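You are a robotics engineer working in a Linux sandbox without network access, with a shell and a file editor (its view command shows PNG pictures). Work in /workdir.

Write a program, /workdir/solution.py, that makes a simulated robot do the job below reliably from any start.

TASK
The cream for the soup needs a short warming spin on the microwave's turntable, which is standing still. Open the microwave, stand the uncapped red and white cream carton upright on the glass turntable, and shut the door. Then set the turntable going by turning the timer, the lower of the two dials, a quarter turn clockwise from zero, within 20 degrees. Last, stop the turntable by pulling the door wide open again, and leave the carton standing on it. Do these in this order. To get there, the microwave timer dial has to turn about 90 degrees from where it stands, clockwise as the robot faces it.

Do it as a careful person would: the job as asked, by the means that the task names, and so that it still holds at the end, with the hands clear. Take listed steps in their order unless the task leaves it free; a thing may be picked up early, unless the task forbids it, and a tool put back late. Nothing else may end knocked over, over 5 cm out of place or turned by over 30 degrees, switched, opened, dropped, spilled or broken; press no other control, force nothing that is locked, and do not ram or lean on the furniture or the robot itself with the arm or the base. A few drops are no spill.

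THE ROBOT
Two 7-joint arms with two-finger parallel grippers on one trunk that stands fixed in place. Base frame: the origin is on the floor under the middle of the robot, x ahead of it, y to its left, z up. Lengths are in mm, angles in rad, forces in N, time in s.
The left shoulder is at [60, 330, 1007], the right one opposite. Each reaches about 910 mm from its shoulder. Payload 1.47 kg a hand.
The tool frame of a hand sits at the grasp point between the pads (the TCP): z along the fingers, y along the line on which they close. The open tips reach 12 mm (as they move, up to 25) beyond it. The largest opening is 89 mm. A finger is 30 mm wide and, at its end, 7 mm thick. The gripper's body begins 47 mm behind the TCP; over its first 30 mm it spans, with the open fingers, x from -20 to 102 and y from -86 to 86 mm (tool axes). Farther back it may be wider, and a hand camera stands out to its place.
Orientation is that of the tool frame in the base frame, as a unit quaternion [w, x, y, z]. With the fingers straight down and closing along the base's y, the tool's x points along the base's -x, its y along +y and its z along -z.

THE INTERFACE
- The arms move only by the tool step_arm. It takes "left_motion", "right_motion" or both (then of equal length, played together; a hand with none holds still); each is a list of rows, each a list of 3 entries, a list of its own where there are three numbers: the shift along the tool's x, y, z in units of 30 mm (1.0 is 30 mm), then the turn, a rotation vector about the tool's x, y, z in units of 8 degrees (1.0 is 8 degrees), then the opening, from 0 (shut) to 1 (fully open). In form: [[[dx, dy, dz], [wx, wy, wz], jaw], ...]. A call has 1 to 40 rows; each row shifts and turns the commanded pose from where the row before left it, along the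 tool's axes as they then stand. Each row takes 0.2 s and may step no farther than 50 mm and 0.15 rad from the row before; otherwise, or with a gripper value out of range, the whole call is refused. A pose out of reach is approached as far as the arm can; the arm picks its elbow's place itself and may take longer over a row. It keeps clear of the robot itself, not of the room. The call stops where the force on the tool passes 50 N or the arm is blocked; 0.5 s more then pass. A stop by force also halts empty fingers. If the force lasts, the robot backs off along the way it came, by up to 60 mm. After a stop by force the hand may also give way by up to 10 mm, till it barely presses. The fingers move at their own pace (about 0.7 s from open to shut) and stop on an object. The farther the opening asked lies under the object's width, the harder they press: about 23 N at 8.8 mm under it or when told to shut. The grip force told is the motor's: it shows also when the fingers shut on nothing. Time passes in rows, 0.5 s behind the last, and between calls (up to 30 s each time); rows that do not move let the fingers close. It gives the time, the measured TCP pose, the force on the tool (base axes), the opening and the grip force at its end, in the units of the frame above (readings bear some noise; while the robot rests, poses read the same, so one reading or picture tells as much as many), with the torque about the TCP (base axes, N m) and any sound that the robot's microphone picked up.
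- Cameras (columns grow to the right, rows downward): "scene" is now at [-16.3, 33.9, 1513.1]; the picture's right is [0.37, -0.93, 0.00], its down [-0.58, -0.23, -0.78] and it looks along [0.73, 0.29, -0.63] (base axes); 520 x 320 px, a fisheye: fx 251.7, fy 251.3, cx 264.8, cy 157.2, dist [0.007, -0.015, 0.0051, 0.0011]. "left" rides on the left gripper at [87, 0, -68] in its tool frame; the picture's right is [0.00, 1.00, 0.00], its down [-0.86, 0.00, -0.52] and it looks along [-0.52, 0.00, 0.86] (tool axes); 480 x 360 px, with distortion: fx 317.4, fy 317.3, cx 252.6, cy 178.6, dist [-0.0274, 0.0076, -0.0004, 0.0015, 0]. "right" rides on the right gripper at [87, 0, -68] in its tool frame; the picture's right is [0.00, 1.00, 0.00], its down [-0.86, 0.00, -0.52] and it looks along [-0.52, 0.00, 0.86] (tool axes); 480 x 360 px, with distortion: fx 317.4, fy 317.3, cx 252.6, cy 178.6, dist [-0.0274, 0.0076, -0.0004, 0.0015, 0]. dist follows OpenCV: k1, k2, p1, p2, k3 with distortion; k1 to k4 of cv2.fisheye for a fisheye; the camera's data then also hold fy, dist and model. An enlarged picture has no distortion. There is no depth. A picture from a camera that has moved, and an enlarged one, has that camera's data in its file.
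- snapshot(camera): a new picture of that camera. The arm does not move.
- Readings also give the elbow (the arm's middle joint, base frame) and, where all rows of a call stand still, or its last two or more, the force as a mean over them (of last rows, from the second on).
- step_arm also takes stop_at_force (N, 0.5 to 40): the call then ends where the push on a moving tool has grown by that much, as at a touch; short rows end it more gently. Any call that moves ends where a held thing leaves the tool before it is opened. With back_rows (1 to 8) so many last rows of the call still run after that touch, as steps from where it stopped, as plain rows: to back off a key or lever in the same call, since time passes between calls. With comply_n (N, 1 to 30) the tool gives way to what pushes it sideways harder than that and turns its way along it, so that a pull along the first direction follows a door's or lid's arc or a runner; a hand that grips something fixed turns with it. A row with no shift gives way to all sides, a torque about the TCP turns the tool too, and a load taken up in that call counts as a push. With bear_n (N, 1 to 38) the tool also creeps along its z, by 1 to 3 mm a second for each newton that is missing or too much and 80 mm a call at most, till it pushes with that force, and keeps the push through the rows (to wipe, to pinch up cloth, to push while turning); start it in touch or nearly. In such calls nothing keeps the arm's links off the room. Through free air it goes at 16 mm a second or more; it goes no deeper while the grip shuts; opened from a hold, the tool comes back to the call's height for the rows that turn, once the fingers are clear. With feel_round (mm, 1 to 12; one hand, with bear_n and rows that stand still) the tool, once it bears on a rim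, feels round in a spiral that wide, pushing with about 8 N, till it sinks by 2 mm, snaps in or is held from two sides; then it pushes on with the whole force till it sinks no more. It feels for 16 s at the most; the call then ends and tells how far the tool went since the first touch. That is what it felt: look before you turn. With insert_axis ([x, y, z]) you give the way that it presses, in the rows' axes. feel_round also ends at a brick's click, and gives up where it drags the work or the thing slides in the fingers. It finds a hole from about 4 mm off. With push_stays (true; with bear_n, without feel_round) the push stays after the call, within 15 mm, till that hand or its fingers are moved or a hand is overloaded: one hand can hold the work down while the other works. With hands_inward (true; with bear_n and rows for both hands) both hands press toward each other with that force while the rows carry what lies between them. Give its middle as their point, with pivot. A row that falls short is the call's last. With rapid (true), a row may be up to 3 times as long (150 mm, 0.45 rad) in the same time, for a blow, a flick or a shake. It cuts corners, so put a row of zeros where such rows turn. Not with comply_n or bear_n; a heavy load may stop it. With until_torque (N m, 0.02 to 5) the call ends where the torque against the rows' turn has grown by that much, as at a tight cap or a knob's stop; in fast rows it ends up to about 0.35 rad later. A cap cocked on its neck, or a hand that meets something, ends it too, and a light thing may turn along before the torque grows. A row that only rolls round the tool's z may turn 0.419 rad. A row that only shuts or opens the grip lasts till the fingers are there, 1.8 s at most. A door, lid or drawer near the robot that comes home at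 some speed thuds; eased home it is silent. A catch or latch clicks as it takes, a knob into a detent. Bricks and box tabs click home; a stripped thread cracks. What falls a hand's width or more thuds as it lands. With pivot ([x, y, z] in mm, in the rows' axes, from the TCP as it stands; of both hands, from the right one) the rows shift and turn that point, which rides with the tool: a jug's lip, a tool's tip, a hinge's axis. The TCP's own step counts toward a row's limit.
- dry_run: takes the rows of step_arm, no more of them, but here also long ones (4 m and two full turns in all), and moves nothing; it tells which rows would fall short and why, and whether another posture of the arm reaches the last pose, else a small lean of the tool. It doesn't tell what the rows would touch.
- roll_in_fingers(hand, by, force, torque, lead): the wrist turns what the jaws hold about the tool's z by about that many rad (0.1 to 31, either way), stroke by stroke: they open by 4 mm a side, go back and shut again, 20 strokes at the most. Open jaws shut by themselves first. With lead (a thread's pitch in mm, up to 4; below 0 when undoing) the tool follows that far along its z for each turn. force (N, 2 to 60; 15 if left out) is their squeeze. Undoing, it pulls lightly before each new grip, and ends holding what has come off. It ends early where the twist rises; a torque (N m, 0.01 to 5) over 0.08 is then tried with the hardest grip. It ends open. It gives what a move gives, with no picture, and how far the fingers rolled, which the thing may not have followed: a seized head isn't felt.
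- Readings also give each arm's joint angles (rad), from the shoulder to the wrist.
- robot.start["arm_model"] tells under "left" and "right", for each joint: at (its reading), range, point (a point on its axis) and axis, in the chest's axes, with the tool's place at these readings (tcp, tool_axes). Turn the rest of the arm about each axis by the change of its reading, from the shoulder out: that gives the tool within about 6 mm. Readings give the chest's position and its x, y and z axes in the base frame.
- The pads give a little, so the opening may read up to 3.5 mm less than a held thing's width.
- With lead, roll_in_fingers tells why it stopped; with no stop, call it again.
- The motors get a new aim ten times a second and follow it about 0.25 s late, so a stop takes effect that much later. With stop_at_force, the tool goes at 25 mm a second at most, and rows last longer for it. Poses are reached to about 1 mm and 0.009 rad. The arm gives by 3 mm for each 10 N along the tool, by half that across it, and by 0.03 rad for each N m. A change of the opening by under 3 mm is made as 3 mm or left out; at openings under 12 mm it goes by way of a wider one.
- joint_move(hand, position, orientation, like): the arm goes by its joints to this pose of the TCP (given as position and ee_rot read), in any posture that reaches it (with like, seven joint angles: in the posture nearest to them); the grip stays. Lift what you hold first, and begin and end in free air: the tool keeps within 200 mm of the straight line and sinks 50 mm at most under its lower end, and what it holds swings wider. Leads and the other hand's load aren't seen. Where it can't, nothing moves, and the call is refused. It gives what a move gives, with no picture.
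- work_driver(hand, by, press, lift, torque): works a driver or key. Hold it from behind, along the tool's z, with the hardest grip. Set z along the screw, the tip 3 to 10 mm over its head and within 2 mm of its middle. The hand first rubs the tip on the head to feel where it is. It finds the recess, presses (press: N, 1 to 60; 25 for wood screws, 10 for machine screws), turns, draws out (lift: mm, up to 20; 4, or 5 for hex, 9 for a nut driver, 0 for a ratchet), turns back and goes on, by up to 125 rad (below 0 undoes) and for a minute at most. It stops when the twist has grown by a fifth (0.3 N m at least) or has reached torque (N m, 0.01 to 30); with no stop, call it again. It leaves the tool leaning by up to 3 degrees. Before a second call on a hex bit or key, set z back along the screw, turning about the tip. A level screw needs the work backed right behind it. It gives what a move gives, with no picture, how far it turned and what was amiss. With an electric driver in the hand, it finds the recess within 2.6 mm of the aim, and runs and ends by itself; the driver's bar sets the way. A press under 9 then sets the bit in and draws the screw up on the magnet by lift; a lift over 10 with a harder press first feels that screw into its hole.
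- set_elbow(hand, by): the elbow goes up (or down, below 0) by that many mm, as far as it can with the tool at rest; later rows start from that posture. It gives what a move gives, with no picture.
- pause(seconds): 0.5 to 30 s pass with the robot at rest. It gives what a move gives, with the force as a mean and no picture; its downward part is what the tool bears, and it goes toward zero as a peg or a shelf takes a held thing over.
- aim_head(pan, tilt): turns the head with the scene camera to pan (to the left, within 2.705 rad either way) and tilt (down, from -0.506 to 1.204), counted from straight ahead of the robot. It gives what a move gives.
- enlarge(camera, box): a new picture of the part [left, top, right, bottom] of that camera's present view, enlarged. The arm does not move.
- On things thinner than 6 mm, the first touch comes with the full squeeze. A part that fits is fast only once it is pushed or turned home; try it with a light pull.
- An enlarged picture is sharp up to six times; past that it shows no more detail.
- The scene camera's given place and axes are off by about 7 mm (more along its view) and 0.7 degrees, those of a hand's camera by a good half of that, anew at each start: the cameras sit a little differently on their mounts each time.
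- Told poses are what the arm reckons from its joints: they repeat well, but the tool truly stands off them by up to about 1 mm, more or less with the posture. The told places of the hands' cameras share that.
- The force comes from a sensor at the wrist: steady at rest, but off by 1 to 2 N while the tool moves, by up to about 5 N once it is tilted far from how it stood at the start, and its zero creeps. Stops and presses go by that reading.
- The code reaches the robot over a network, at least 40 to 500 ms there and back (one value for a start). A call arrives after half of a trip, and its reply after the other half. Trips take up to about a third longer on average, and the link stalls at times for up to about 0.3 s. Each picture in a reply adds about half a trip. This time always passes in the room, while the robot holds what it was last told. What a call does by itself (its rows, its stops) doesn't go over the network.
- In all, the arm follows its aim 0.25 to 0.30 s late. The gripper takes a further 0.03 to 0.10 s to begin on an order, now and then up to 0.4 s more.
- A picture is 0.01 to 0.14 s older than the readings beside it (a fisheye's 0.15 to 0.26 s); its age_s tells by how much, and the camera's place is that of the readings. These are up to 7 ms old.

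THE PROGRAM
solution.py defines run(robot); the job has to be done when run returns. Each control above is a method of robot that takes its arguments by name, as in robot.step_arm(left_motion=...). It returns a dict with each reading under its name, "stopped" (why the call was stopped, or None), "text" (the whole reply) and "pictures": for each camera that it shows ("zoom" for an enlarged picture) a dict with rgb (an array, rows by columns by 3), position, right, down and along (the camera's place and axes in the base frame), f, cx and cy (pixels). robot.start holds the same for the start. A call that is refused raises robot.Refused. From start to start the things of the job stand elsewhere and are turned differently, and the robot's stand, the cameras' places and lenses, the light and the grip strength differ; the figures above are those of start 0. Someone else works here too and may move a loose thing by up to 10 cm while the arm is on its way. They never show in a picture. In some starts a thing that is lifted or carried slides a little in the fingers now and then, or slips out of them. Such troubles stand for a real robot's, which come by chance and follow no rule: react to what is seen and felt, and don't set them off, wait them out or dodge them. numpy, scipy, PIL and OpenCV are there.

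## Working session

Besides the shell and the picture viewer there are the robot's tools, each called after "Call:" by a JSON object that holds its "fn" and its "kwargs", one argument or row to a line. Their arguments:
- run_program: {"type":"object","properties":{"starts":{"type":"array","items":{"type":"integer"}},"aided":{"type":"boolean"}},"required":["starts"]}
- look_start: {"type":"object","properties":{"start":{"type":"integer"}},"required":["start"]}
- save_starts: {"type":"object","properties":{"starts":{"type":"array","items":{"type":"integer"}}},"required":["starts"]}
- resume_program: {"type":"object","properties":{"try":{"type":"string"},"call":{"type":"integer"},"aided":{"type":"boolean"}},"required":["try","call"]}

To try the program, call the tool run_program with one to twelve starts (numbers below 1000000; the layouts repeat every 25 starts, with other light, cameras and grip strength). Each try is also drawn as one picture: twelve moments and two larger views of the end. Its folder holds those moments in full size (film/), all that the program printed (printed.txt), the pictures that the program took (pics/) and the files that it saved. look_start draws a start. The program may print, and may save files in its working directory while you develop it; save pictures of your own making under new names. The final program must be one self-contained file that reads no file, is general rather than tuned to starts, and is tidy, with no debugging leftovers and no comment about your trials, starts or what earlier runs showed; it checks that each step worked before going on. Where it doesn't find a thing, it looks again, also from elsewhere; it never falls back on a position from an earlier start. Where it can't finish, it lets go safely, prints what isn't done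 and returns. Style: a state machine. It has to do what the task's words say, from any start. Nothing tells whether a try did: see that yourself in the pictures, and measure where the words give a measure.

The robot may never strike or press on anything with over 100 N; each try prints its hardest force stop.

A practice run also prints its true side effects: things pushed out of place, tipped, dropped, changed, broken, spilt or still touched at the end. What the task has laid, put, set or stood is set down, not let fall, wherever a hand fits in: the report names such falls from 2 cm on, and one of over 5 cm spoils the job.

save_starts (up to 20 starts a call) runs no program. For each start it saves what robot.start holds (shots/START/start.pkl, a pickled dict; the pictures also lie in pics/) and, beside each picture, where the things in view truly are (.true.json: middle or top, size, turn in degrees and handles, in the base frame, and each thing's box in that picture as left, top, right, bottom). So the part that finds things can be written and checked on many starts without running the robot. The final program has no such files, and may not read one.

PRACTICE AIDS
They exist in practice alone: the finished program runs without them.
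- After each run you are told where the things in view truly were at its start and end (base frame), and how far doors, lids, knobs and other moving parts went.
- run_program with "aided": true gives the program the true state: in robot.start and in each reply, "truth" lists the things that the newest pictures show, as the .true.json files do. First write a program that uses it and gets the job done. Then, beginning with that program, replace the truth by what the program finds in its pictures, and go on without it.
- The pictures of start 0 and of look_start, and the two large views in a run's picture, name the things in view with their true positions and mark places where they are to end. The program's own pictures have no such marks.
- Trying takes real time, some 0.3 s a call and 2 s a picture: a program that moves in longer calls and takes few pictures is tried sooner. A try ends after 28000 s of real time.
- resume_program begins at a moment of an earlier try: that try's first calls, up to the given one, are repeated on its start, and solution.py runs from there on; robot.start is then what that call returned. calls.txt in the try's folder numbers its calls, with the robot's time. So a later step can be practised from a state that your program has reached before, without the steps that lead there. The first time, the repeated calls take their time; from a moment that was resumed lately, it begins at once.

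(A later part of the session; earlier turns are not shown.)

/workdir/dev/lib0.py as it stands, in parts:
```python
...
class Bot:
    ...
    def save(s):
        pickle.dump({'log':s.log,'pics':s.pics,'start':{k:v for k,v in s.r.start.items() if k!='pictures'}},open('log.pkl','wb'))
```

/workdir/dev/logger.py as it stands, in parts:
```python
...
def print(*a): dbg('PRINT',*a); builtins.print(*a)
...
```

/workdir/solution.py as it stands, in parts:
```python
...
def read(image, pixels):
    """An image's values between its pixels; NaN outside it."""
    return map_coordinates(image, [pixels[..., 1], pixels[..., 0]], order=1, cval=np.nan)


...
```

Call:
{"fn": "run_program", "kwargs": {
  "starts": [830036,830044,830001,830003,830005,830007,830010,830014,830017,830018,830022,830024]
}}

```text
start 830036: the program ran to its end; ended at 320 s after 196 calls; force stops 0; side effects: none; picture: runs/022_start830036/film.png
truly, at the start (base frame, mm): microwave door middle [461.0, -481.0, 1051.0], turned to 0.0 degrees (shut 0.0, open 100.0); light cream carton middle [614.0, -110.0, 976.0], turned -1.0 degrees; microwave timer dial middle [279.0, -624.0, 1007.0], turned to 0.0 degrees (shut 0.0, open 300.0)
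truly, at the end (base frame, mm): microwave door middle [445.0, -233.0, 1051.0], turned to 92.0 degrees (shut 0.0, open 100.0); light cream carton middle [572.0, -603.0, 1028.0], turned -30.0 degrees; microwave plate top [572.0, -604.0, 962.0], turned -56.0 degrees; microwave timer dial middle [279.0, -624.0, 1007.0], turned to 89.3 degrees (shut 0.0, open 300.0); microwave power dial middle [279.0, -624.0, 1104.0], turned to 180.0 degrees (shut 0.0, open 180.0)
truly, parts that move: microwave door turns from 0 (shut) to 100 (open) degrees: 0 at the start, 0 to 92 on the way, 92 at the end; microwave timer dial turns from 0 (shut) to 300 (open) degrees: 0 at the start, 0 to 97.9 on the way, 89.3 at the end; microwave power dial turns from 0 (shut) to 180 (open) degrees: 180 at the start, 180 to 180 on the way, 180 at the end; microwave turntable turns from 0 (shut) to 90 (open) degrees: 0 at the start, 0 to 1158.6 on the way, 1158.6 at the end
Done: the carton has had its spin, and stands on the turntable with the door wide open.

start 830044: the program ran to its end; ended at 328 s after 218 calls; force stops 0; side effects: none; picture: runs/022_start830044/film.png
truly, at the start (base frame, mm): microwave door middle [461.0, -481.0, 1051.0], turned to 0.0 degrees (shut 0.0, open 100.0); light cream carton middle [609.0, -98.0, 976.0], turned 94.0 degrees; microwave timer dial middle [279.0, -624.0, 1007.0], turned to 0.0 degrees (shut 0.0, open 300.0); microwave power dial middle [279.0, -624.0, 1104.0], turned to 180.0 degrees (shut 0.0, open 180.0)
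truly, at the end (base frame, mm): microwave door middle [445.0, -233.0, 1051.0], turned to 92.0 degrees (shut 0.0, open 100.0); light cream carton middle [550.0, -589.0, 1028.0], turned 95.0 degrees; microwave timer dial middle [279.0, -624.0, 1007.0], turned to 90.1 degrees (shut 0.0, open 300.0); microwave power dial middle [279.0, -624.0, 1104.0], turned to 180.0 degrees (shut 0.0, open 180.0)
truly, parts that move: microwave door turns from 0 (shut) to 100 (open) degrees: 0 at the start, 0 to 92.1 on the way, 92 at the end; microwave timer dial turns from 0 (shut) to 300 (open) degrees: 0 at the start, 0 to 98.2 on the way, 90.1 at the end; microwave power dial turns from 0 (shut) to 180 (open) degrees: 180 at the start, 180 to 180 on the way, 180 at the end; microwave turntable turns from 0 (shut) to 90 (open) degrees: 0 at the start, 0 to 1096.6 on the way, 1096.6 at the end
Trouble in shift_carton: the carton has slipped in the fingers
Done: the carton has had its spin, and stands on the turntable with the door wide open.

start 830001: the program ran to its end; ended at 283 s after 178 calls; force stops 0; side effects: none; picture: runs/022_start830001/film.png
truly, at the start (base frame, mm): microwave door middle [666.0, 36.0, 1051.0], turned to 0.0 degrees (shut 0.0, open 100.0); light cream carton middle [540.0, 327.0, 976.0], turned -39.0 degrees; microwave timer dial middle [639.0, -193.0, 1007.0], turned to 0.0 degrees (shut 0.0, open 300.0); microwave power dial middle [639.0, -193.0, 1104.0], turned to 180.0 degrees (shut 0.0, open 180.0)
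truly, at the end (base frame, mm): microwave door middle [480.0, 199.0, 1051.0], turned to 91.7 degrees (shut 0.0, open 100.0); light cream carton middle [834.0, 28.0, 1028.0], turned 160.0 degrees; microwave plate top [831.0, 28.0, 962.0], turned 85.0 degrees; microwave timer dial middle [639.0, -193.0, 1007.0], turned to 88.9 degrees (shut 0.0, open 300.0)
truly, parts that move: microwave door turns from 0 (shut) to 100 (open) degrees: 0 at the start, 0 to 91.7 on the way, 91.7 at the end; microwave timer dial turns from 0 (shut) to 300 (open) degrees: 0 at the start, 0 to 98.4 on the way, 88.9 at the end; microwave power dial turns from 0 (shut) to 180 (open) degrees: 180 at the start, 180 to 180 on the way, 180 at the end; microwave turntable turns from 0 (shut) to 90 (open) degrees: 0 at the start, 0 to 1255.1 on the way, 1255.1 at the end
Done: the carton has had its spin, and stands on the turntable with the door wide open.

start 830003: the program ran to its end; ended at 338 s after 184 calls; force stops 0; side effects: none; picture: runs/022_start830003/film.png
truly, at the start (base frame, mm): microwave door middle [616.0, 36.0, 1051.0], turned to 0.0 degrees (shut 0.0, open 100.0); light cream carton middle [454.0, 351.0, 976.0], turned 149.0 degrees; microwave plate top [781.0, 28.0, 962.0], turned -90.0 degrees; microwave timer dial middle [589.0, -193.0, 1007.0], turned to 0.0 degrees (shut 0.0, open 300.0); microwave power dial middle [589.0, -193.0, 1104.0], turned to 180.0 degrees (shut 0.0, open 180.0)
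truly, at the end (base frame, mm): microwave door middle [430.0, 200.0, 1051.0], turned to 91.8 degrees (shut 0.0, open 100.0); light cream carton middle [778.0, 27.0, 1028.0], turned -152.0 degrees; microwave plate top [781.0, 28.0, 962.0], turned -45.0 degrees; microwave timer dial middle [589.0, -193.0, 1007.0], turned to 87.3 degrees (shut 0.0, open 300.0)
truly, parts that move: microwave door turns from 0 (shut) to 100 (open) degrees: 0 at the start, 0 to 91.8 on the way, 91.8 at the end; microwave timer dial turns from 0 (shut) to 300 (open) degrees: 0 at the start, 0 to 98.4 on the way, 87.3 at the end; microwave power dial turns from 0 (shut) to 180 (open) degrees: 180 at the start, 180 to 180 on the way, 180 at the end; microwave turntable turns from 0 (shut) to 90 (open) degrees: 0 at the start, 0 to 1484.7 on the way, 1484.7 at the end
Done: the carton has had its spin, and stands on the turntable with the door wide open.

start 830005: the program ran to its end; ended at 340 s after 179 calls; force stops 0; side effects: none; picture: runs/022_start830005/film.png
truly, at the start (base frame, mm): microwave door middle [666.0, -64.0, 1051.0], turned to 0.0 degrees (shut 0.0, open 100.0); light cream carton middle [577.0, 292.0, 976.0], turned 69.0 degrees; microwave plate top [832.0, -72.0, 962.0], turned -90.0 degrees; microwave timer dial middle [639.0, -293.0, 1007.0], turned to 0.0 degrees (shut 0.0, open 300.0); microwave power dial middle [639.0, -293.0, 1104.0], turned to 180.0 degrees (shut 0.0, open 180.0)
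truly, at the end (base frame, mm): microwave door middle [480.0, 100.0, 1051.0], turned to 92.0 degrees (shut 0.0, open 100.0); light cream carton middle [831.0, -67.0, 1028.0], turned -155.0 degrees; microwave plate top [832.0, -72.0, 962.0], turned 40.0 degrees; microwave timer dial middle [639.0, -293.0, 1007.0], turned to 89.0 degrees (shut 0.0, open 300.0)
truly, parts that move: microwave door turns from 0 (shut) to 100 (open) degrees: 0 at the start, 0 to 92 on the way, 92 at the end; microwave timer dial turns from 0 (shut) to 300 (open) degrees: 0 at the start, 0 to 98 on the way, 89 at the end; microwave power dial turns from 0 (shut) to 180 (open) degrees: 180 at the start, 180 to 180 on the way, 180 at the end; microwave turntable turns from 0 (shut) to 90 (open) degrees: 0 at the start, 0 to 1210.1 on the way, 1210.1 at the end
Trouble in set_timer: the posture that the arm has taken leaves too little room
Done: the carton has had its spin, and stands on the turntable with the door wide open.

start 830007: the program ran to its end; ended at 264 s after 170 calls; force stops 0; side effects: none; picture: runs/022_start830007/film.png
truly, at the start (base frame, mm): microwave door middle [666.0, 36.0, 1051.0], turned to 0.0 degrees (shut 0.0, open 100.0); light cream carton middle [592.0, 332.0, 976.0], turned 68.0 degrees; microwave timer dial middle [639.0, -193.0, 1007.0], turned to 0.0 degrees (shut 0.0, open 300.0)
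truly, at the end (base frame, mm): microwave door middle [480.0, 201.0, 1051.0], turned to 92.3 degrees (shut 0.0, open 100.0); light cream carton middle [833.0, 27.0, 1028.0], turned 7.0 degrees; microwave plate top [831.0, 28.0, 962.0], turned -157.0 degrees; microwave timer dial middle [639.0, -193.0, 1007.0], turned to 90.8 degrees (shut 0.0, open 300.0)
truly, parts that move: microwave door turns from 0 (shut) to 100 (open) degrees: 0 at the start, 0 to 92.3 on the way, 92.3 at the end; microwave timer dial turns from 0 (shut) to 300 (open) degrees: 0 at the start, 0 to 98.1 on the way, 90.8 at the end; microwave power dial turns from 0 (shut) to 180 (open) degrees: 180 at the start, 180 to 180 on the way, 180 at the end; microwave turntable turns from 0 (shut) to 90 (open) degrees: 0 at the start, 0 to 1012.8 on the way, 1012.8 at the end
Done: the carton has had its spin, and stands on the turntable with the door wide open.

start 830010: the program ran to its end; ended at 291 s after 174 calls; force stops 0; side effects: none; picture: runs/022_start830010/film.png
truly, at the start (base frame, mm): microwave door middle [616.0, -14.0, 1051.0], turned to 0.0 degrees (shut 0.0, open 100.0); light cream carton middle [486.0, 304.0, 976.0], turned 158.0 degrees; microwave timer dial middle [589.0, -243.0, 1007.0], turned to 0.0 degrees (shut 0.0, open 300.0); microwave power dial middle [589.0, -243.0, 1104.0], turned to 180.0 degrees (shut 0.0, open 180.0)
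truly, at the end (base frame, mm): microwave door middle [430.0, 149.0, 1051.0], turned to 91.6 degrees (shut 0.0, open 100.0); light cream carton middle [784.0, -23.0, 1028.0], turned -56.0 degrees; microwave plate top [782.0, -22.0, 962.0], turned 48.0 degrees; microwave timer dial middle [589.0, -243.0, 1007.0], turned to 90.0 degrees (shut 0.0, open 300.0)
truly, parts that move: microwave door turns from 0 (shut) to 100 (open) degrees: 0 at the start, 0 to 91.6 on the way, 91.6 at the end; microwave timer dial turns from 0 (shut) to 300 (open) degrees: 0 at the start, 0 to 99.2 on the way, 90 at the end; microwave power dial turns from 0 (shut) to 180 (open) degrees: 180 at the start, 180 to 180 on the way, 180 at the end; microwave turntable turns from 0 (shut) to 90 (open) degrees: 0 at the start, -0.3 to 1218.4 on the way, 1218.4 at the end
Done: the carton has had its spin, and stands on the turntable with the door wide open.

start 830014: the program ran to its end; ended at 297 s after 198 calls; force stops 0; side effects: none; picture: runs/022_start830014/film.png
truly, at the start (base frame, mm): microwave door middle [616.0, -114.0, 1051.0], turned to 0.0 degrees (shut 0.0, open 100.0); light cream carton middle [554.0, 194.0, 976.0], turned -148.0 degrees; microwave timer dial middle [589.0, -343.0, 1007.0], turned to 0.0 degrees (shut 0.0, open 300.0); microwave power dial middle [589.0, -343.0, 1104.0], turned to 180.0 degrees (shut 0.0, open 180.0)
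truly, at the end (base frame, mm): microwave door middle [430.0, 49.0, 1051.0], turned to 91.7 degrees (shut 0.0, open 100.0); light cream carton middle [780.0, -125.0, 1028.0], turned 151.0 degrees; microwave plate top [782.0, -122.0, 962.0], turned 167.0 degrees; microwave timer dial middle [589.0, -343.0, 1007.0], turned to 91.0 degrees (shut 0.0, open 300.0); microwave power dial middle [589.0, -343.0, 1104.0], turned to 180.0 degrees (shut 0.0, open 180.0)
truly, parts that move: microwave door turns from 0 (shut) to 100 (open) degrees: 0 at the start, 0 to 91.9 on the way, 91.7 at the end; microwave timer dial turns from 0 (shut) to 300 (open) degrees: 0 at the start, 0 to 98 on the way, 91 at the end; microwave power dial turns from 0 (shut) to 180 (open) degrees: 180 at the start, 180 to 180 on the way, 180 at the end; microwave turntable turns from 0 (shut) to 90 (open) degrees: 0 at the start, 0 to 977.1 on the way, 977.1 at the end
Trouble in shift_carton: the carton has slipped in the fingers
Done: the carton has had its spin, and stands on the turntable with the door wide open.

start 830017: the program ran to its end; ended at 309 s after 173 calls; force stops 0; side effects: none; picture: runs/022_start830017/film.png
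truly, at the start (base frame, mm): microwave door middle [666.0, -14.0, 1051.0], turned to 0.0 degrees (shut 0.0, open 100.0); light cream carton middle [572.0, 352.0, 976.0], turned -172.0 degrees; microwave timer dial middle [639.0, -243.0, 1007.0], turned to 0.0 degrees (shut 0.0, open 300.0); microwave power dial middle [639.0, -243.0, 1104.0], turned to 180.0 degrees (shut 0.0, open 180.0)
truly, at the end (base frame, mm): microwave door middle [480.0, 151.0, 1051.0], turned to 92.1 degrees (shut 0.0, open 100.0); light cream carton middle [830.0, -20.0, 1028.0], turned 159.0 degrees; microwave plate top [832.0, -22.0, 962.0], turned -97.0 degrees; microwave timer dial middle [639.0, -243.0, 1007.0], turned to 90.4 degrees (shut 0.0, open 300.0)
truly, parts that move: microwave door turns from 0 (shut) to 100 (open) degrees: 0 at the start, 0 to 92.1 on the way, 92.1 at the end; microwave timer dial turns from 0 (shut) to 300 (open) degrees: 0 at the start, 0 to 98.1 on the way, 90.4 at the end; microwave power dial turns from 0 (shut) to 180 (open) degrees: 180 at the start, 180 to 180 on the way, 180 at the end; microwave turntable turns from 0 (shut) to 90 (open) degrees: 0 at the start, 0 to 1072.8 on the way, 1072.8 at the end
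Done: the carton has had its spin, and stands on the turntable with the door wide open.

start 830018: the program ran to its end; ended at 361 s after 225 calls; force stops 0; side effects: none; picture: runs/022_start830018/film.png
truly, at the start (base frame, mm): microwave door middle [666.0, 36.0, 1051.0], turned to 0.0 degrees (shut 0.0, open 100.0); light cream carton middle [601.0, 358.0, 976.0], turned -119.0 degrees; microwave timer dial middle [639.0, -193.0, 1007.0], turned to 0.0 degrees (shut 0.0, open 300.0); microwave power dial middle [639.0, -193.0, 1104.0], turned to 180.0 degrees (shut 0.0, open 180.0)
truly, at the end (base frame, mm): microwave door middle [480.0, 199.0, 1051.0], turned to 91.6 degrees (shut 0.0, open 100.0); light cream carton middle [830.0, 29.0, 1028.0], turned 154.0 degrees; microwave plate top [831.0, 28.0, 962.0], turned 171.0 degrees; microwave timer dial middle [639.0, -193.0, 1007.0], turned to 91.3 degrees (shut 0.0, open 300.0)
truly, parts that move: microwave door turns from 0 (shut) to 100 (open) degrees: 0 at the start, 0 to 91.7 on the way, 91.6 at the end; microwave timer dial turns from 0 (shut) to 300 (open) degrees: 0 at the start, 0 to 98.5 on the way, 91.3 at the end; microwave power dial turns from 0 (shut) to 180 (open) degrees: 180 at the start, 180 to 180 on the way, 180 at the end; microwave turntable turns from 0 (shut) to 90 (open) degrees: 0 at the start, 0 to 981 on the way, 981 at the end
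Trouble in load_carton: the carton has slipped in the fingers
Trouble in load_carton: the carton has slipped in the fingers
Done: the carton has had its spin, and stands on the turntable with the door wide open.

start 830022: the program ran to its end; ended at 274 s after 170 calls; force stops 0; side effects: none; picture: runs/022_start830022/film.png
truly, at the start (base frame, mm): microwave door middle [616.0, -14.0, 1051.0], turned to 0.0 degrees (shut 0.0, open 100.0); light cream carton middle [574.0, 330.0, 976.0], turned 29.0 degrees; microwave timer dial middle [588.0, -243.0, 1007.0], turned to 0.0 degrees (shut 0.0, open 300.0); microwave power dial middle [588.0, -243.0, 1104.0], turned to 180.0 degrees (shut 0.0, open 180.0)
truly, at the end (base frame, mm): microwave door middle [430.0, 150.0, 1051.0], turned to 92.0 degrees (shut 0.0, open 100.0); light cream carton middle [783.0, -22.0, 1028.0], turned 83.0 degrees; microwave plate top [781.0, -22.0, 962.0], turned -81.0 degrees; microwave timer dial middle [588.0, -243.0, 1007.0], turned to 90.4 degrees (shut 0.0, open 300.0)
truly, parts that move: microwave door turns from 0 (shut) to 100 (open) degrees: 0 at the start, 0 to 92 on the way, 92 at the end; microwave timer dial turns from 0 (shut) to 300 (open) degrees: 0 at the start, 0 to 98.4 on the way, 90.4 at the end; microwave power dial turns from 0 (shut) to 180 (open) degrees: 180 at the start, 180 to 180 on the way, 180 at the end; microwave turntable turns from 0 (shut) to 90 (open) degrees: 0 at the start, 0 to 1089.3 on the way, 1089.3 at the end
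Done: the carton has had its spin, and stands on the turntable with the door wide open.

start 830024: the program ran to its end; ended at 291 s after 168 calls; force stops 0; side effects: none; picture: runs/022_start830024/film.png
truly, at the start (base frame, mm): microwave door middle [666.0, -64.0, 1051.0], turned to 0.0 degrees (shut 0.0, open 100.0); light cream carton middle [513.0, 214.0, 976.0], turned -6.0 degrees; microwave timer dial middle [639.0, -293.0, 1007.0], turned to 0.0 degrees (shut 0.0, open 300.0); microwave power dial middle [639.0, -293.0, 1104.0], turned to 180.0 degrees (shut 0.0, open 180.0)
truly, at the end (base frame, mm): microwave door middle [480.0, 102.0, 1051.0], turned to 92.5 degrees (shut 0.0, open 100.0); light cream carton middle [828.0, -72.0, 1028.0], turned 45.0 degrees; microwave plate top [832.0, -72.0, 962.0], turned -29.0 degrees; microwave timer dial middle [639.0, -293.0, 1007.0], turned to 89.7 degrees (shut 0.0, open 300.0)
truly, parts that move: microwave door turns from 0 (shut) to 100 (open) degrees: 0 at the start, 0 to 92.5 on the way, 92.5 at the end; microwave timer dial turns from 0 (shut) to 300 (open) degrees: 0 at the start, 0 to 98.1 on the way, 89.7 at the end; microwave power dial turns from 0 (shut) to 180 (open) degrees: 180 at the start, 180 to 180 on the way, 180 at the end; microwave turntable turns from 0 (shut) to 90 (open) degrees: 0 at the start, 0 to 1141.5 on the way, 1141.5 at the end
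Done: the carton has had its spin, and stands on the turntable with the door wide open.
```

View /workdir/runs/022_start830018/film.png

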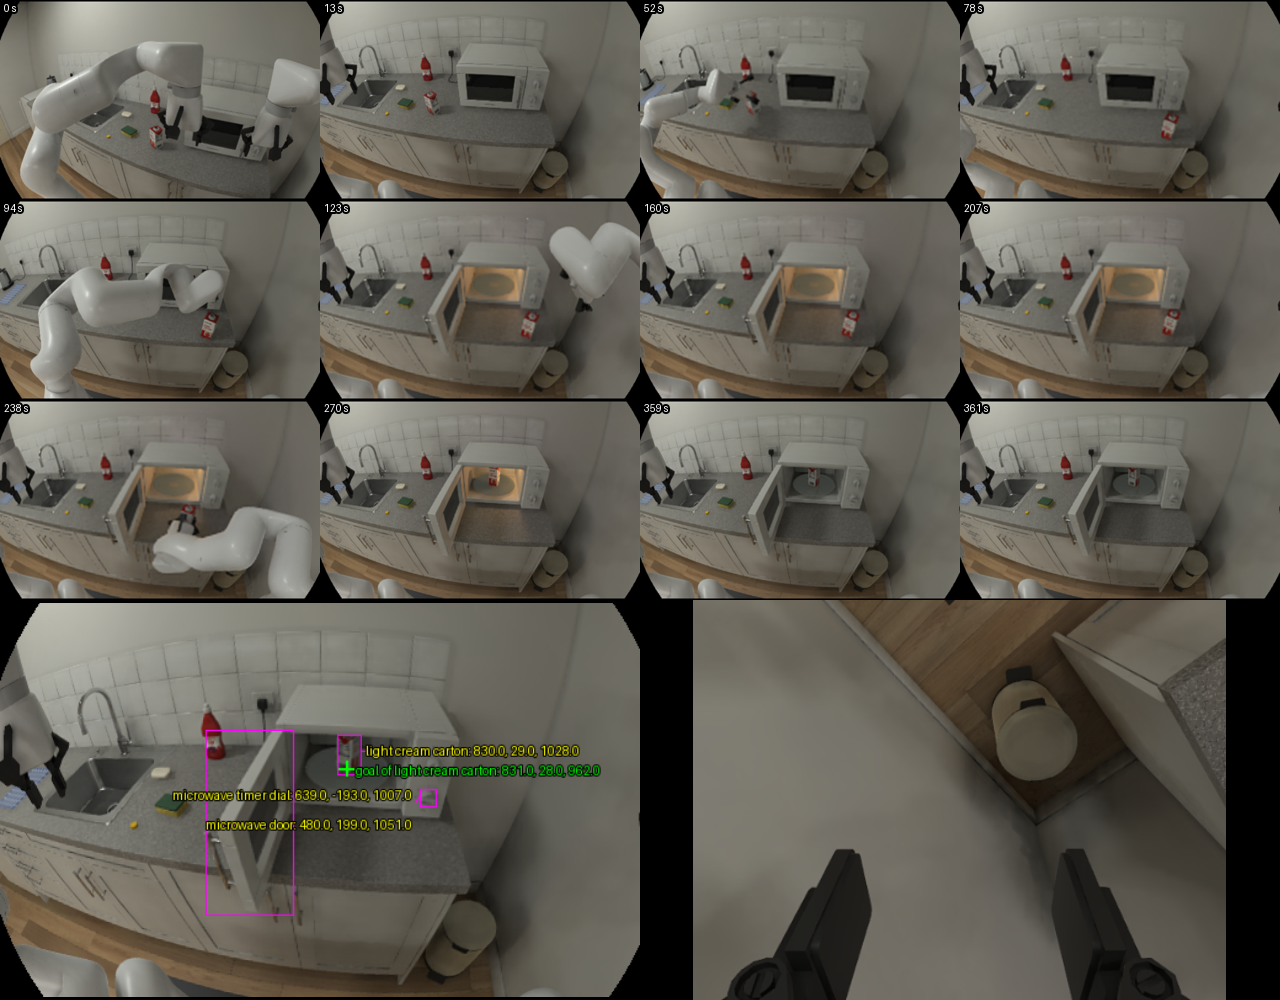

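```bash
cd /workdir; cmp solution.py runs/022_start830024/solution.py && cmp solution.py runs/021_start61011/solution.py && echo same; grep -c . /dev/null; grep Trouble runs/02[12]_*/printed.txt; grep -l "^Done" runs/02[12]_*/printed.txt | wc -l; grep -n -i -E "truth|open\(|debug|trial|pickle|FAULT" solution.py
```

```text
same
0
runs/021_start61004/printed.txt:Trouble in shift_carton: the carton has slipped in the fingers
runs/021_start61009/printed.txt:Trouble in set_timer: the posture that the arm has taken leaves too little room
runs/021_start61011/printed.txt:Trouble in load_carton: the carton has slipped in the fingers
runs/021_start61020/printed.txt:Trouble in load_carton: the carton has slipped in the fingers
runs/022_start830005/printed.txt:Trouble in set_timer: the posture that the arm has taken leaves too little room
runs/022_start830014/printed.txt:Trouble in shift_carton: the carton has slipped in the fingers
runs/022_start830018/printed.txt:Trouble in load_carton: the carton has slipped in the fingers
runs/022_start830018/printed.txt:Trouble in load_carton: the carton has slipped in the fingers
runs/022_start830044/printed.txt:Trouble in shift_carton: the carton has slipped in the fingers
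24
634:    return min(ways, key=lambda w: np.abs(np.diff(w, axis=0)).max(1).sum() + 0.5 * len(w), default=[])
1262:        self.rng = np.random.default_rng(0)
```

```bash
cd /workdir; python - <<'E'
from PIL import Image,ImageDraw
import glob
ds=sorted(glob.glob('runs/02[12]_*')); m=Image.new('RGB',(6*260,4*220))
for i,d in enumerate(ds):
    f=sorted(glob.glob(d+'/pics/*_scene.png'))[-1]
    im=Image.open(f).convert('RGB').crop((170,50,430,270)); ImageDraw.Draw(im).text((3,3),d.split('start')[1],fill='yellow'); m.paste(im,(260*(i%6),220*(i//6)))
m.save('m.png')
d='runs/022_start830018'; fs=sorted(glob.glob(d+'/pics/*_scene.png'))[-10:]
m=Image.new('RGB',(5*260,2*220))
for i,f in enumerate(fs):
    im=Image.open(f).convert('RGB').crop((170,50,430,270)); ImageDraw.Draw(im).text((3,3),f[-13:],fill='yellow'); m.paste(im,(260*(i%5),220*(i//5)))
m.save('m1.png')
E
```

```text
(no output)
```

View /workdir/m.png

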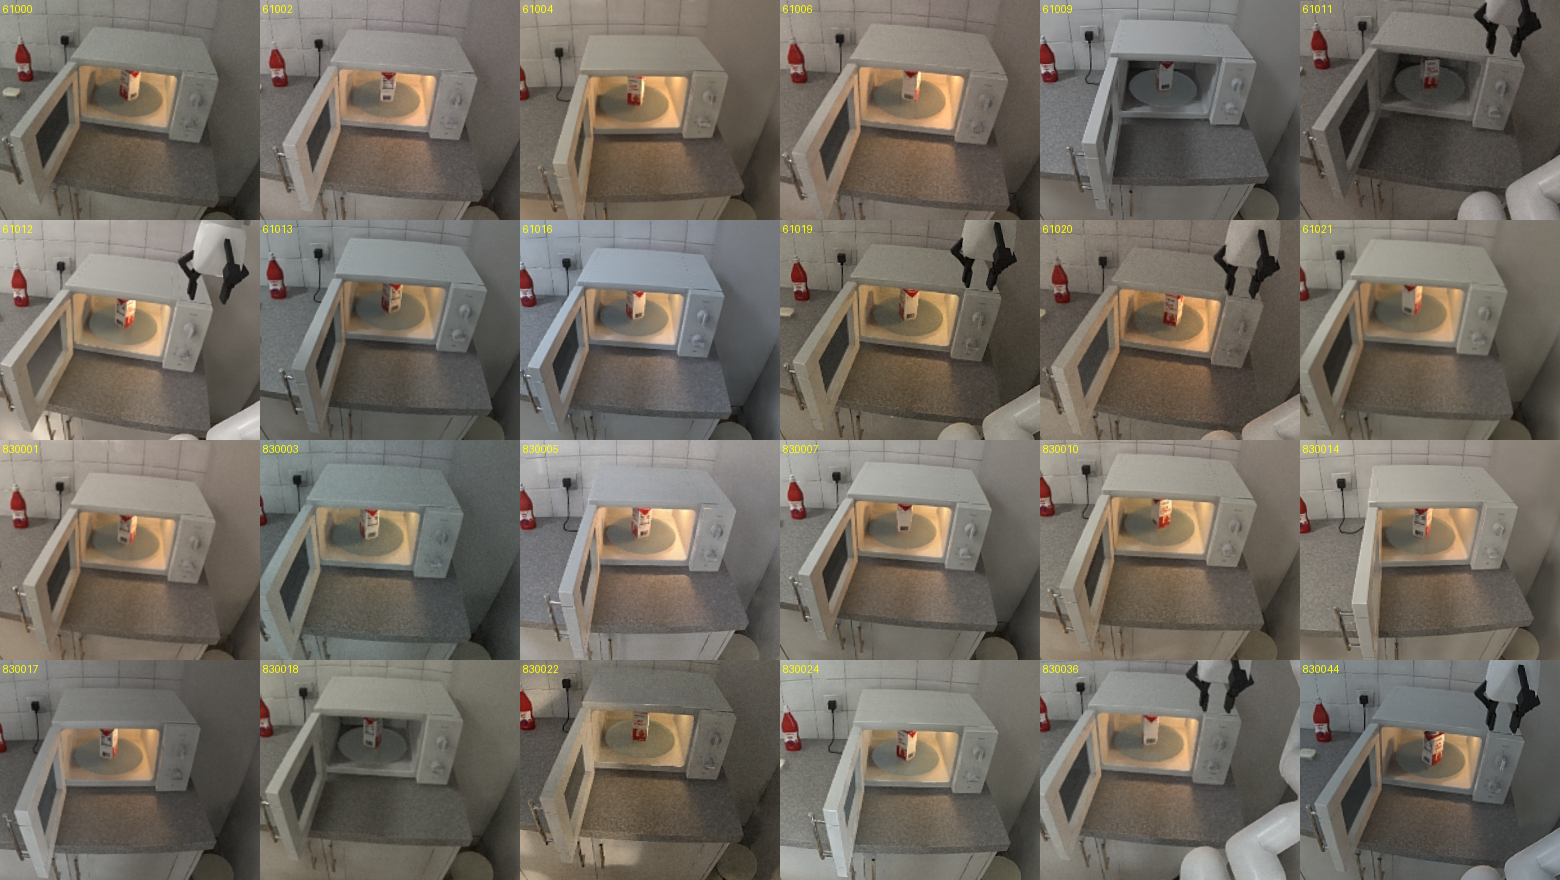

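View /workdir/m1.png

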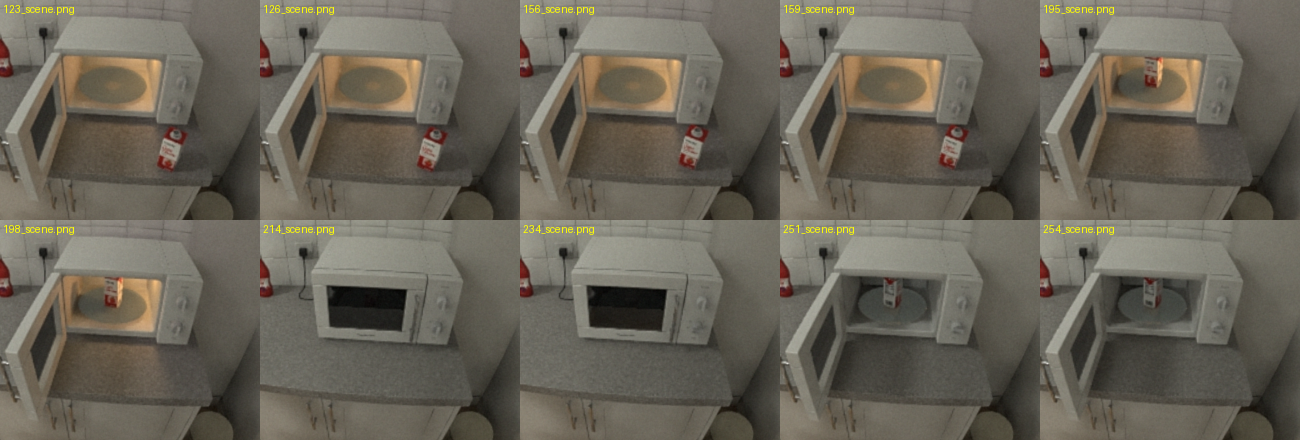

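Call:
{"fn": "run_program", "kwargs": {
  "starts": [830018,61009,61011],
  "aided": true
}}

```text
start 830018: the program ran to its end; ended at 266 s after 170 calls; force stops 0; side effects: none; picture: runs/023_start830018/film.png
truly, at the start (base frame, mm): microwave door middle [666.0, 36.0, 1051.0], turned to 0.0 degrees (shut 0.0, open 100.0); light cream carton middle [601.0, 358.0, 976.0], turned -119.0 degrees; microwave timer dial middle [639.0, -193.0, 1007.0], turned to 0.0 degrees (shut 0.0, open 300.0); microwave power dial middle [639.0, -193.0, 1104.0], turned to 180.0 degrees (shut 0.0, open 180.0)
truly, at the end (base frame, mm): microwave door middle [480.0, 199.0, 1051.0], turned to 91.8 degrees (shut 0.0, open 100.0); light cream carton middle [831.0, 28.0, 1028.0], turned 167.0 degrees; microwave plate top [831.0, 28.0, 962.0], turned -176.0 degrees; microwave timer dial middle [639.0, -193.0, 1007.0], turned to 92.1 degrees (shut 0.0, open 300.0)
truly, parts that move: microwave door turns from 0 (shut) to 100 (open) degrees: 0 at the start, 0 to 91.9 on the way, 91.8 at the end; microwave timer dial turns from 0 (shut) to 300 (open) degrees: 0 at the start, 0 to 99.3 on the way, 92.1 at the end; microwave power dial turns from 0 (shut) to 180 (open) degrees: 180 at the start, 180 to 180 on the way, 180 at the end; microwave turntable turns from 0 (shut) to 90 (open) degrees: 0 at the start, 0 to 993.8 on the way, 993.8 at the end
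Done: the carton has had its spin, and stands on the turntable with the door wide open.

start 61009: the program ran to its end; ended at 262 s after 168 calls; force stops 0; side effects: none; picture: runs/023_start61009/film.png
truly, at the start (base frame, mm): microwave door middle [666.0, -64.0, 1051.0], turned to 0.0 degrees (shut 0.0, open 100.0); light cream carton middle [593.0, 366.0, 976.0], turned 68.0 degrees; microwave timer dial middle [638.0, -293.0, 1007.0], turned to 0.0 degrees (shut 0.0, open 300.0); microwave power dial middle [638.0, -293.0, 1104.0], turned to 180.0 degrees (shut 0.0, open 180.0)
truly, at the end (base frame, mm): microwave door middle [480.0, 99.0, 1051.0], turned to 91.5 degrees (shut 0.0, open 100.0); light cream carton middle [830.0, -73.0, 1028.0], turned -55.0 degrees; microwave plate top [831.0, -72.0, 962.0], turned 141.0 degrees; microwave timer dial middle [638.0, -293.0, 1007.0], turned to 91.5 degrees (shut 0.0, open 300.0)
truly, parts that move: microwave door turns from 0 (shut) to 100 (open) degrees: 0 at the start, 0 to 91.6 on the way, 91.5 at the end; microwave timer dial turns from 0 (shut) to 300 (open) degrees: 0 at the start, 0 to 98.2 on the way, 91.5 at the end; microwave power dial turns from 0 (shut) to 180 (open) degrees: 180 at the start, 180 to 180 on the way, 180 at the end; microwave turntable turns from 0 (shut) to 90 (open) degrees: 0 at the start, 0 to 951.4 on the way, 951.4 at the end
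Done: the carton has had its spin, and stands on the turntable with the door wide open.

start 61011: the program ran to its end; ended at 386 s after 220 calls; force stops 0; side effects: none; picture: runs/023_start61011/film.png
truly, at the start (base frame, mm): microwave door middle [461.0, -481.0, 1051.0], turned to 0.0 degrees (shut 0.0, open 100.0); light cream carton middle [614.0, -110.0, 976.0], turned -1.0 degrees; microwave turntable middle [572.0, -604.0, 958.0], turned to 0.0 degrees (shut 0.0, open 90.0)
truly, at the end (base frame, mm): microwave door middle [445.0, -233.0, 1051.0], turned to 92.0 degrees (shut 0.0, open 100.0); light cream carton middle [600.0, -609.0, 1028.0], turned -152.0 degrees; microwave plate top [572.0, -604.0, 962.0], turned 86.0 degrees; microwave timer dial middle [279.0, -624.0, 1007.0], turned to 89.1 degrees (shut 0.0, open 300.0); microwave power dial middle [279.0, -624.0, 1104.0], turned to 180.0 degrees (shut 0.0, open 180.0)
truly, parts that move: microwave door turns from 0 (shut) to 100 (open) degrees: 0 at the start, 0 to 92 on the way, 92 at the end; microwave turntable turns from 0 (shut) to 90 (open) degrees: 0 at the start, 0 to 1300.5 on the way, 1300.5 at the end; microwave timer dial turns from 0 (shut) to 300 (open) degrees: 0 at the start, 0 to 98.7 on the way, 89.1 at the end; microwave power dial turns from 0 (shut) to 180 (open) degrees: 180 at the start, 180 to 180 on the way, 180 at the end
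Trouble in shift_carton: the carton has slipped in the fingers
Done: the carton has had its spin, and stands on the turntable with the door wide open.
```

```bash
cd /workdir; python - <<'E'
from PIL import Image,ImageDraw
import glob
ds=['runs/021_start61009','runs/023_start61009','runs/021_start61011','runs/023_start61011','runs/023_start830018']; m=Image.new('RGB',(6*260,len(ds)*220))
for j,d in enumerate(ds):
    for i,f in enumerate(sorted(glob.glob(d+'/pics/*_scene.png'))[-7:-1]):
        im=Image.open(f).convert('RGB').crop((170,50,430,270)); ImageDraw.Draw(im).text((3,3),d[5:]+' '+f[-13:-10],fill='yellow'); m.paste(im,(260*i,220*j))
m.save('m.png')
E
```

```text
(no output)
```

View /workdir/m.png

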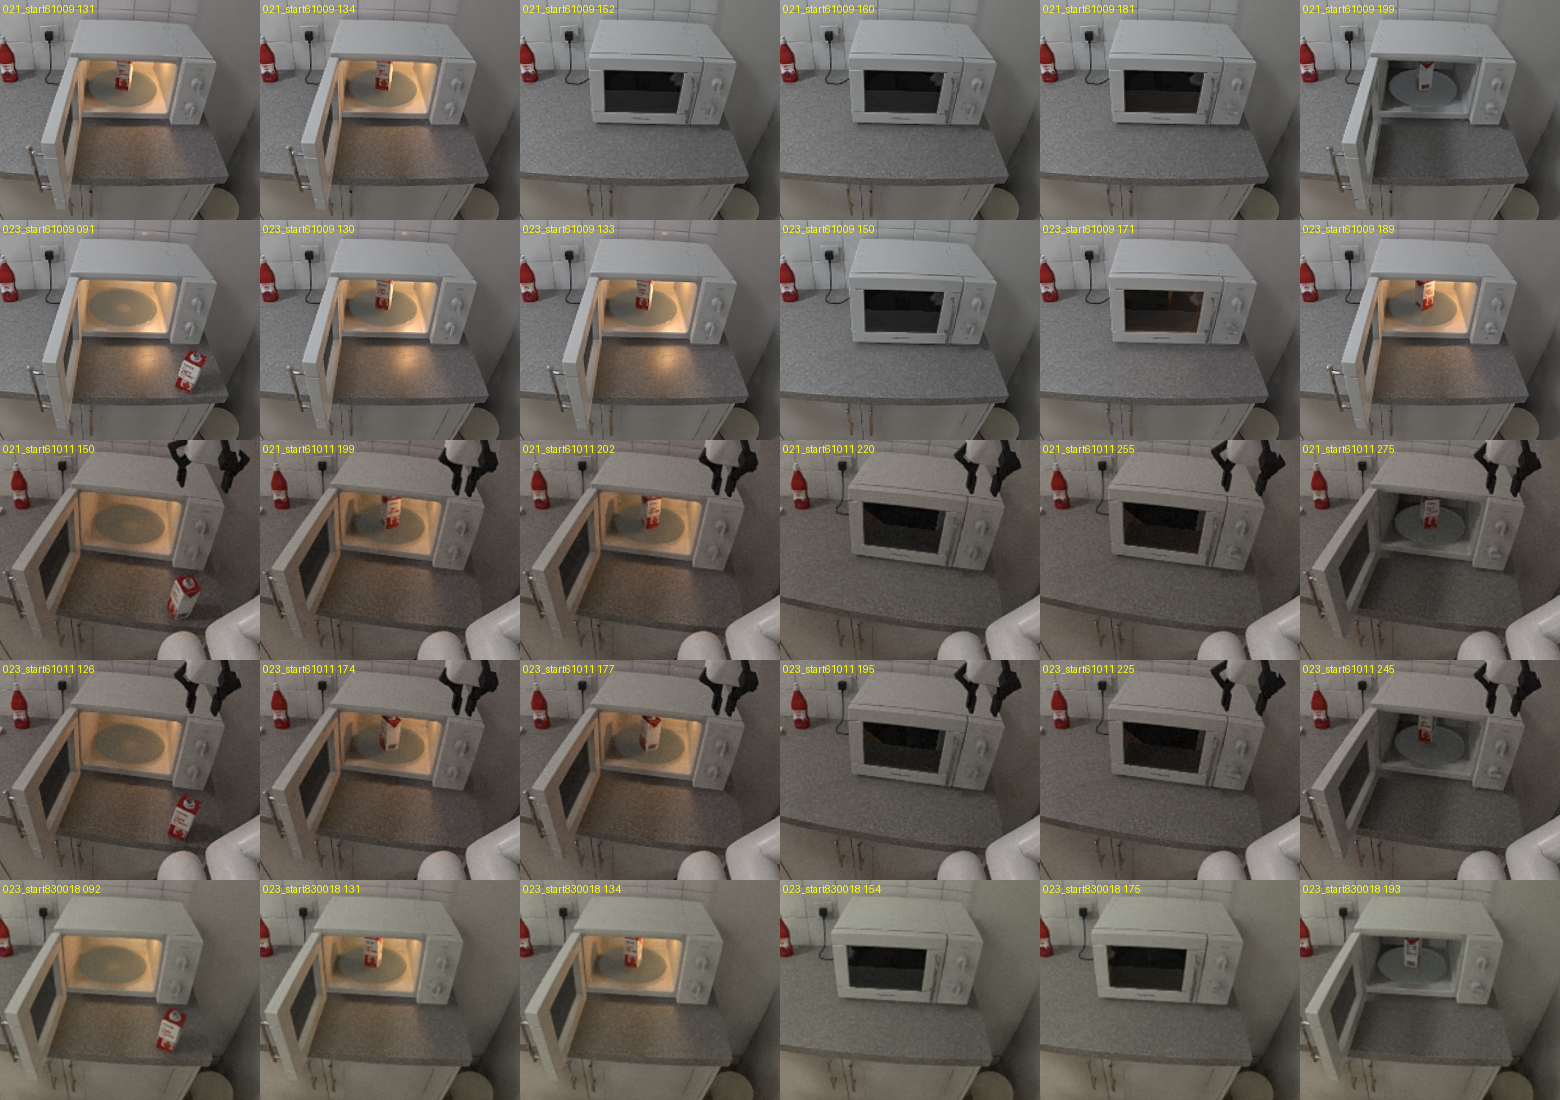

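```bash
cd /workdir; python - <<'E'
from PIL import Image,ImageDraw
import glob
ds=['runs/021_start61009','runs/021_start61011','runs/022_start830018']; m=Image.new('RGB',(4*380,len(ds)*300))
for j,d in enumerate(ds):
    print(d,open(d+'/calls.txt').read().splitlines()[-6:])
    fs=sorted(glob.glob(d+'/pics/*_zoom.png'))[-2:]+sorted(glob.glob(d+'/film/*'))[-4:]
    print([f.split('/')[-1] for f in fs])
    for i,f in enumerate(fs[:2]):
        im=Image.open(f).convert('RGB'); im.thumbnail((380,300)); im=im.point(lambda v:min(255,int(v*1.6))); ImageDraw.Draw(im).text((3,3),d[5:]+' '+f[-12:-9],fill='yellow'); m.paste(im,(380*i,300*j))
    for i,f in enumerate(sorted(glob.glob(d+'/pics/*_scene.png'))[-2:]):
        im=Image.open(f).convert('RGB').crop((240,90,380,200)).resize((380,300),Image.BICUBIC).point(lambda v:min(255,int(v*1.6))); ImageDraw.Draw(im).text((3,3),f[-13:-10],fill='yellow'); m.paste(im,(380*(i+2),300*j))
m.save('m.png')
E
cmp solution.py runs/022_start830024/solution.py && echo unchanged
```

```text
runs/021_start61009 ['170 275.5 s aim_head', '171 275.5 s snapshot', '172 275.7 s enlarge', '173 276.8 s aim_head', '174 276.9 s snapshot', '175 277.0 s enlarge']
['200_zoom.png', '203_zoom.png', '08_188s.png', '09_215s.png', '10_259s.png', '11_277s.png']
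runs/021_start61011 ['240 416.4 s aim_head', '241 416.7 s snapshot', '242 417.2 s enlarge', '243 418.6 s aim_head', '244 418.9 s snapshot', '245 419.4 s enlarge']
['276_zoom.png', '279_zoom.png', '08_287s.png', '09_359s.png', '10_402s.png', '11_420s.png']
runs/022_start830018 ['220 359.3 s aim_head', '221 359.4 s snapshot', '222 359.5 s enlarge', '223 360.6 s aim_head', '224 360.7 s snapshot', '225 360.8 s enlarge']
['252_zoom.png', '255_zoom.png', '08_238s.png', '09_270s.png', '10_359s.png', '11_361s.png']
unchanged
```

View /workdir/m.png

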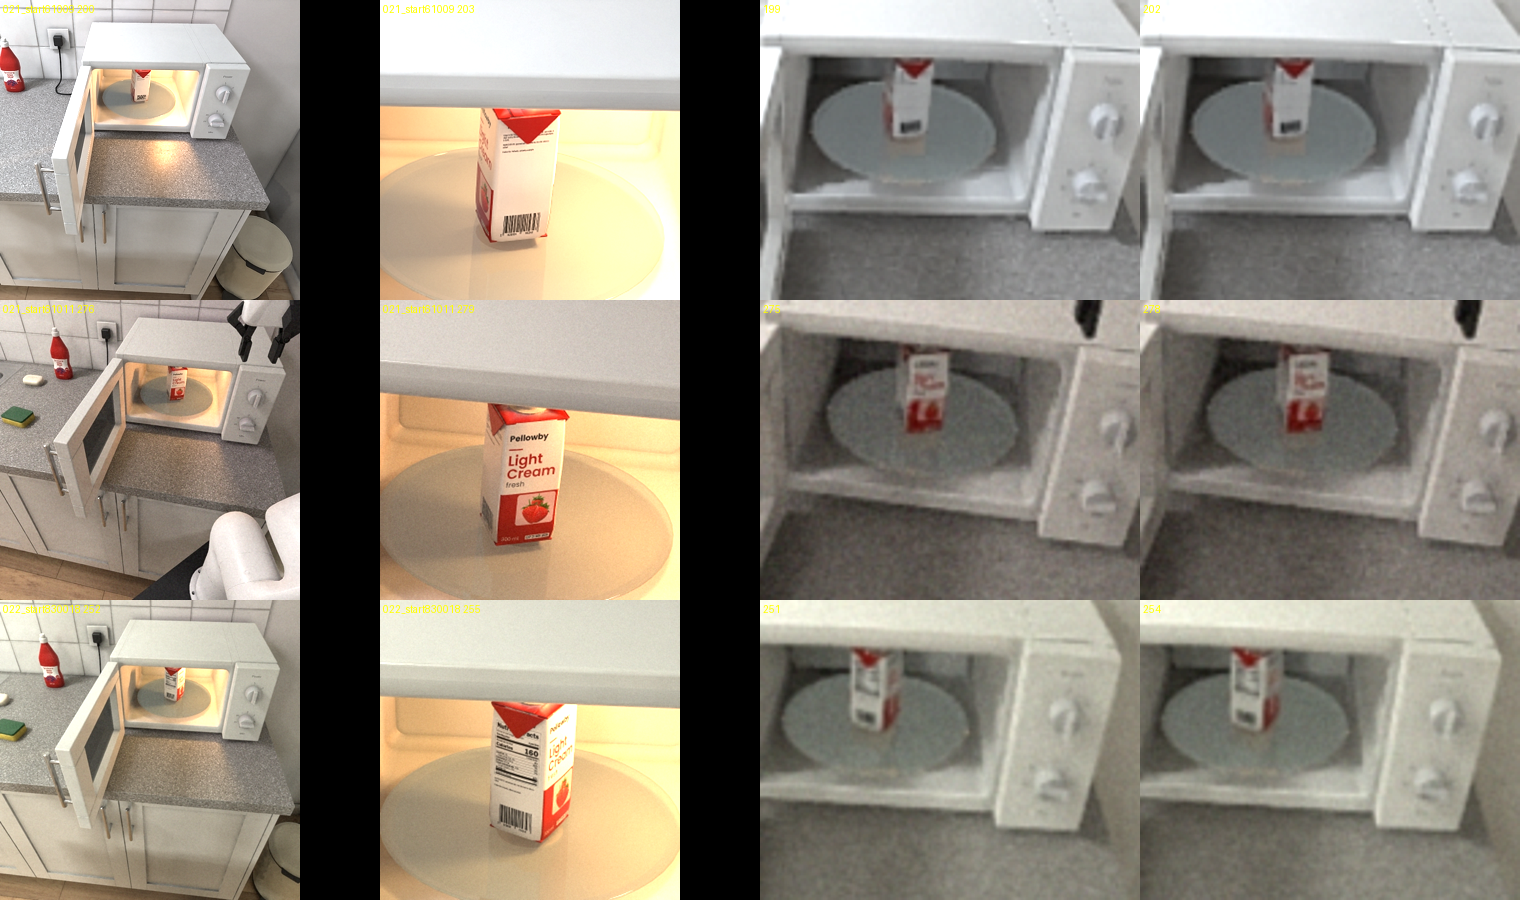

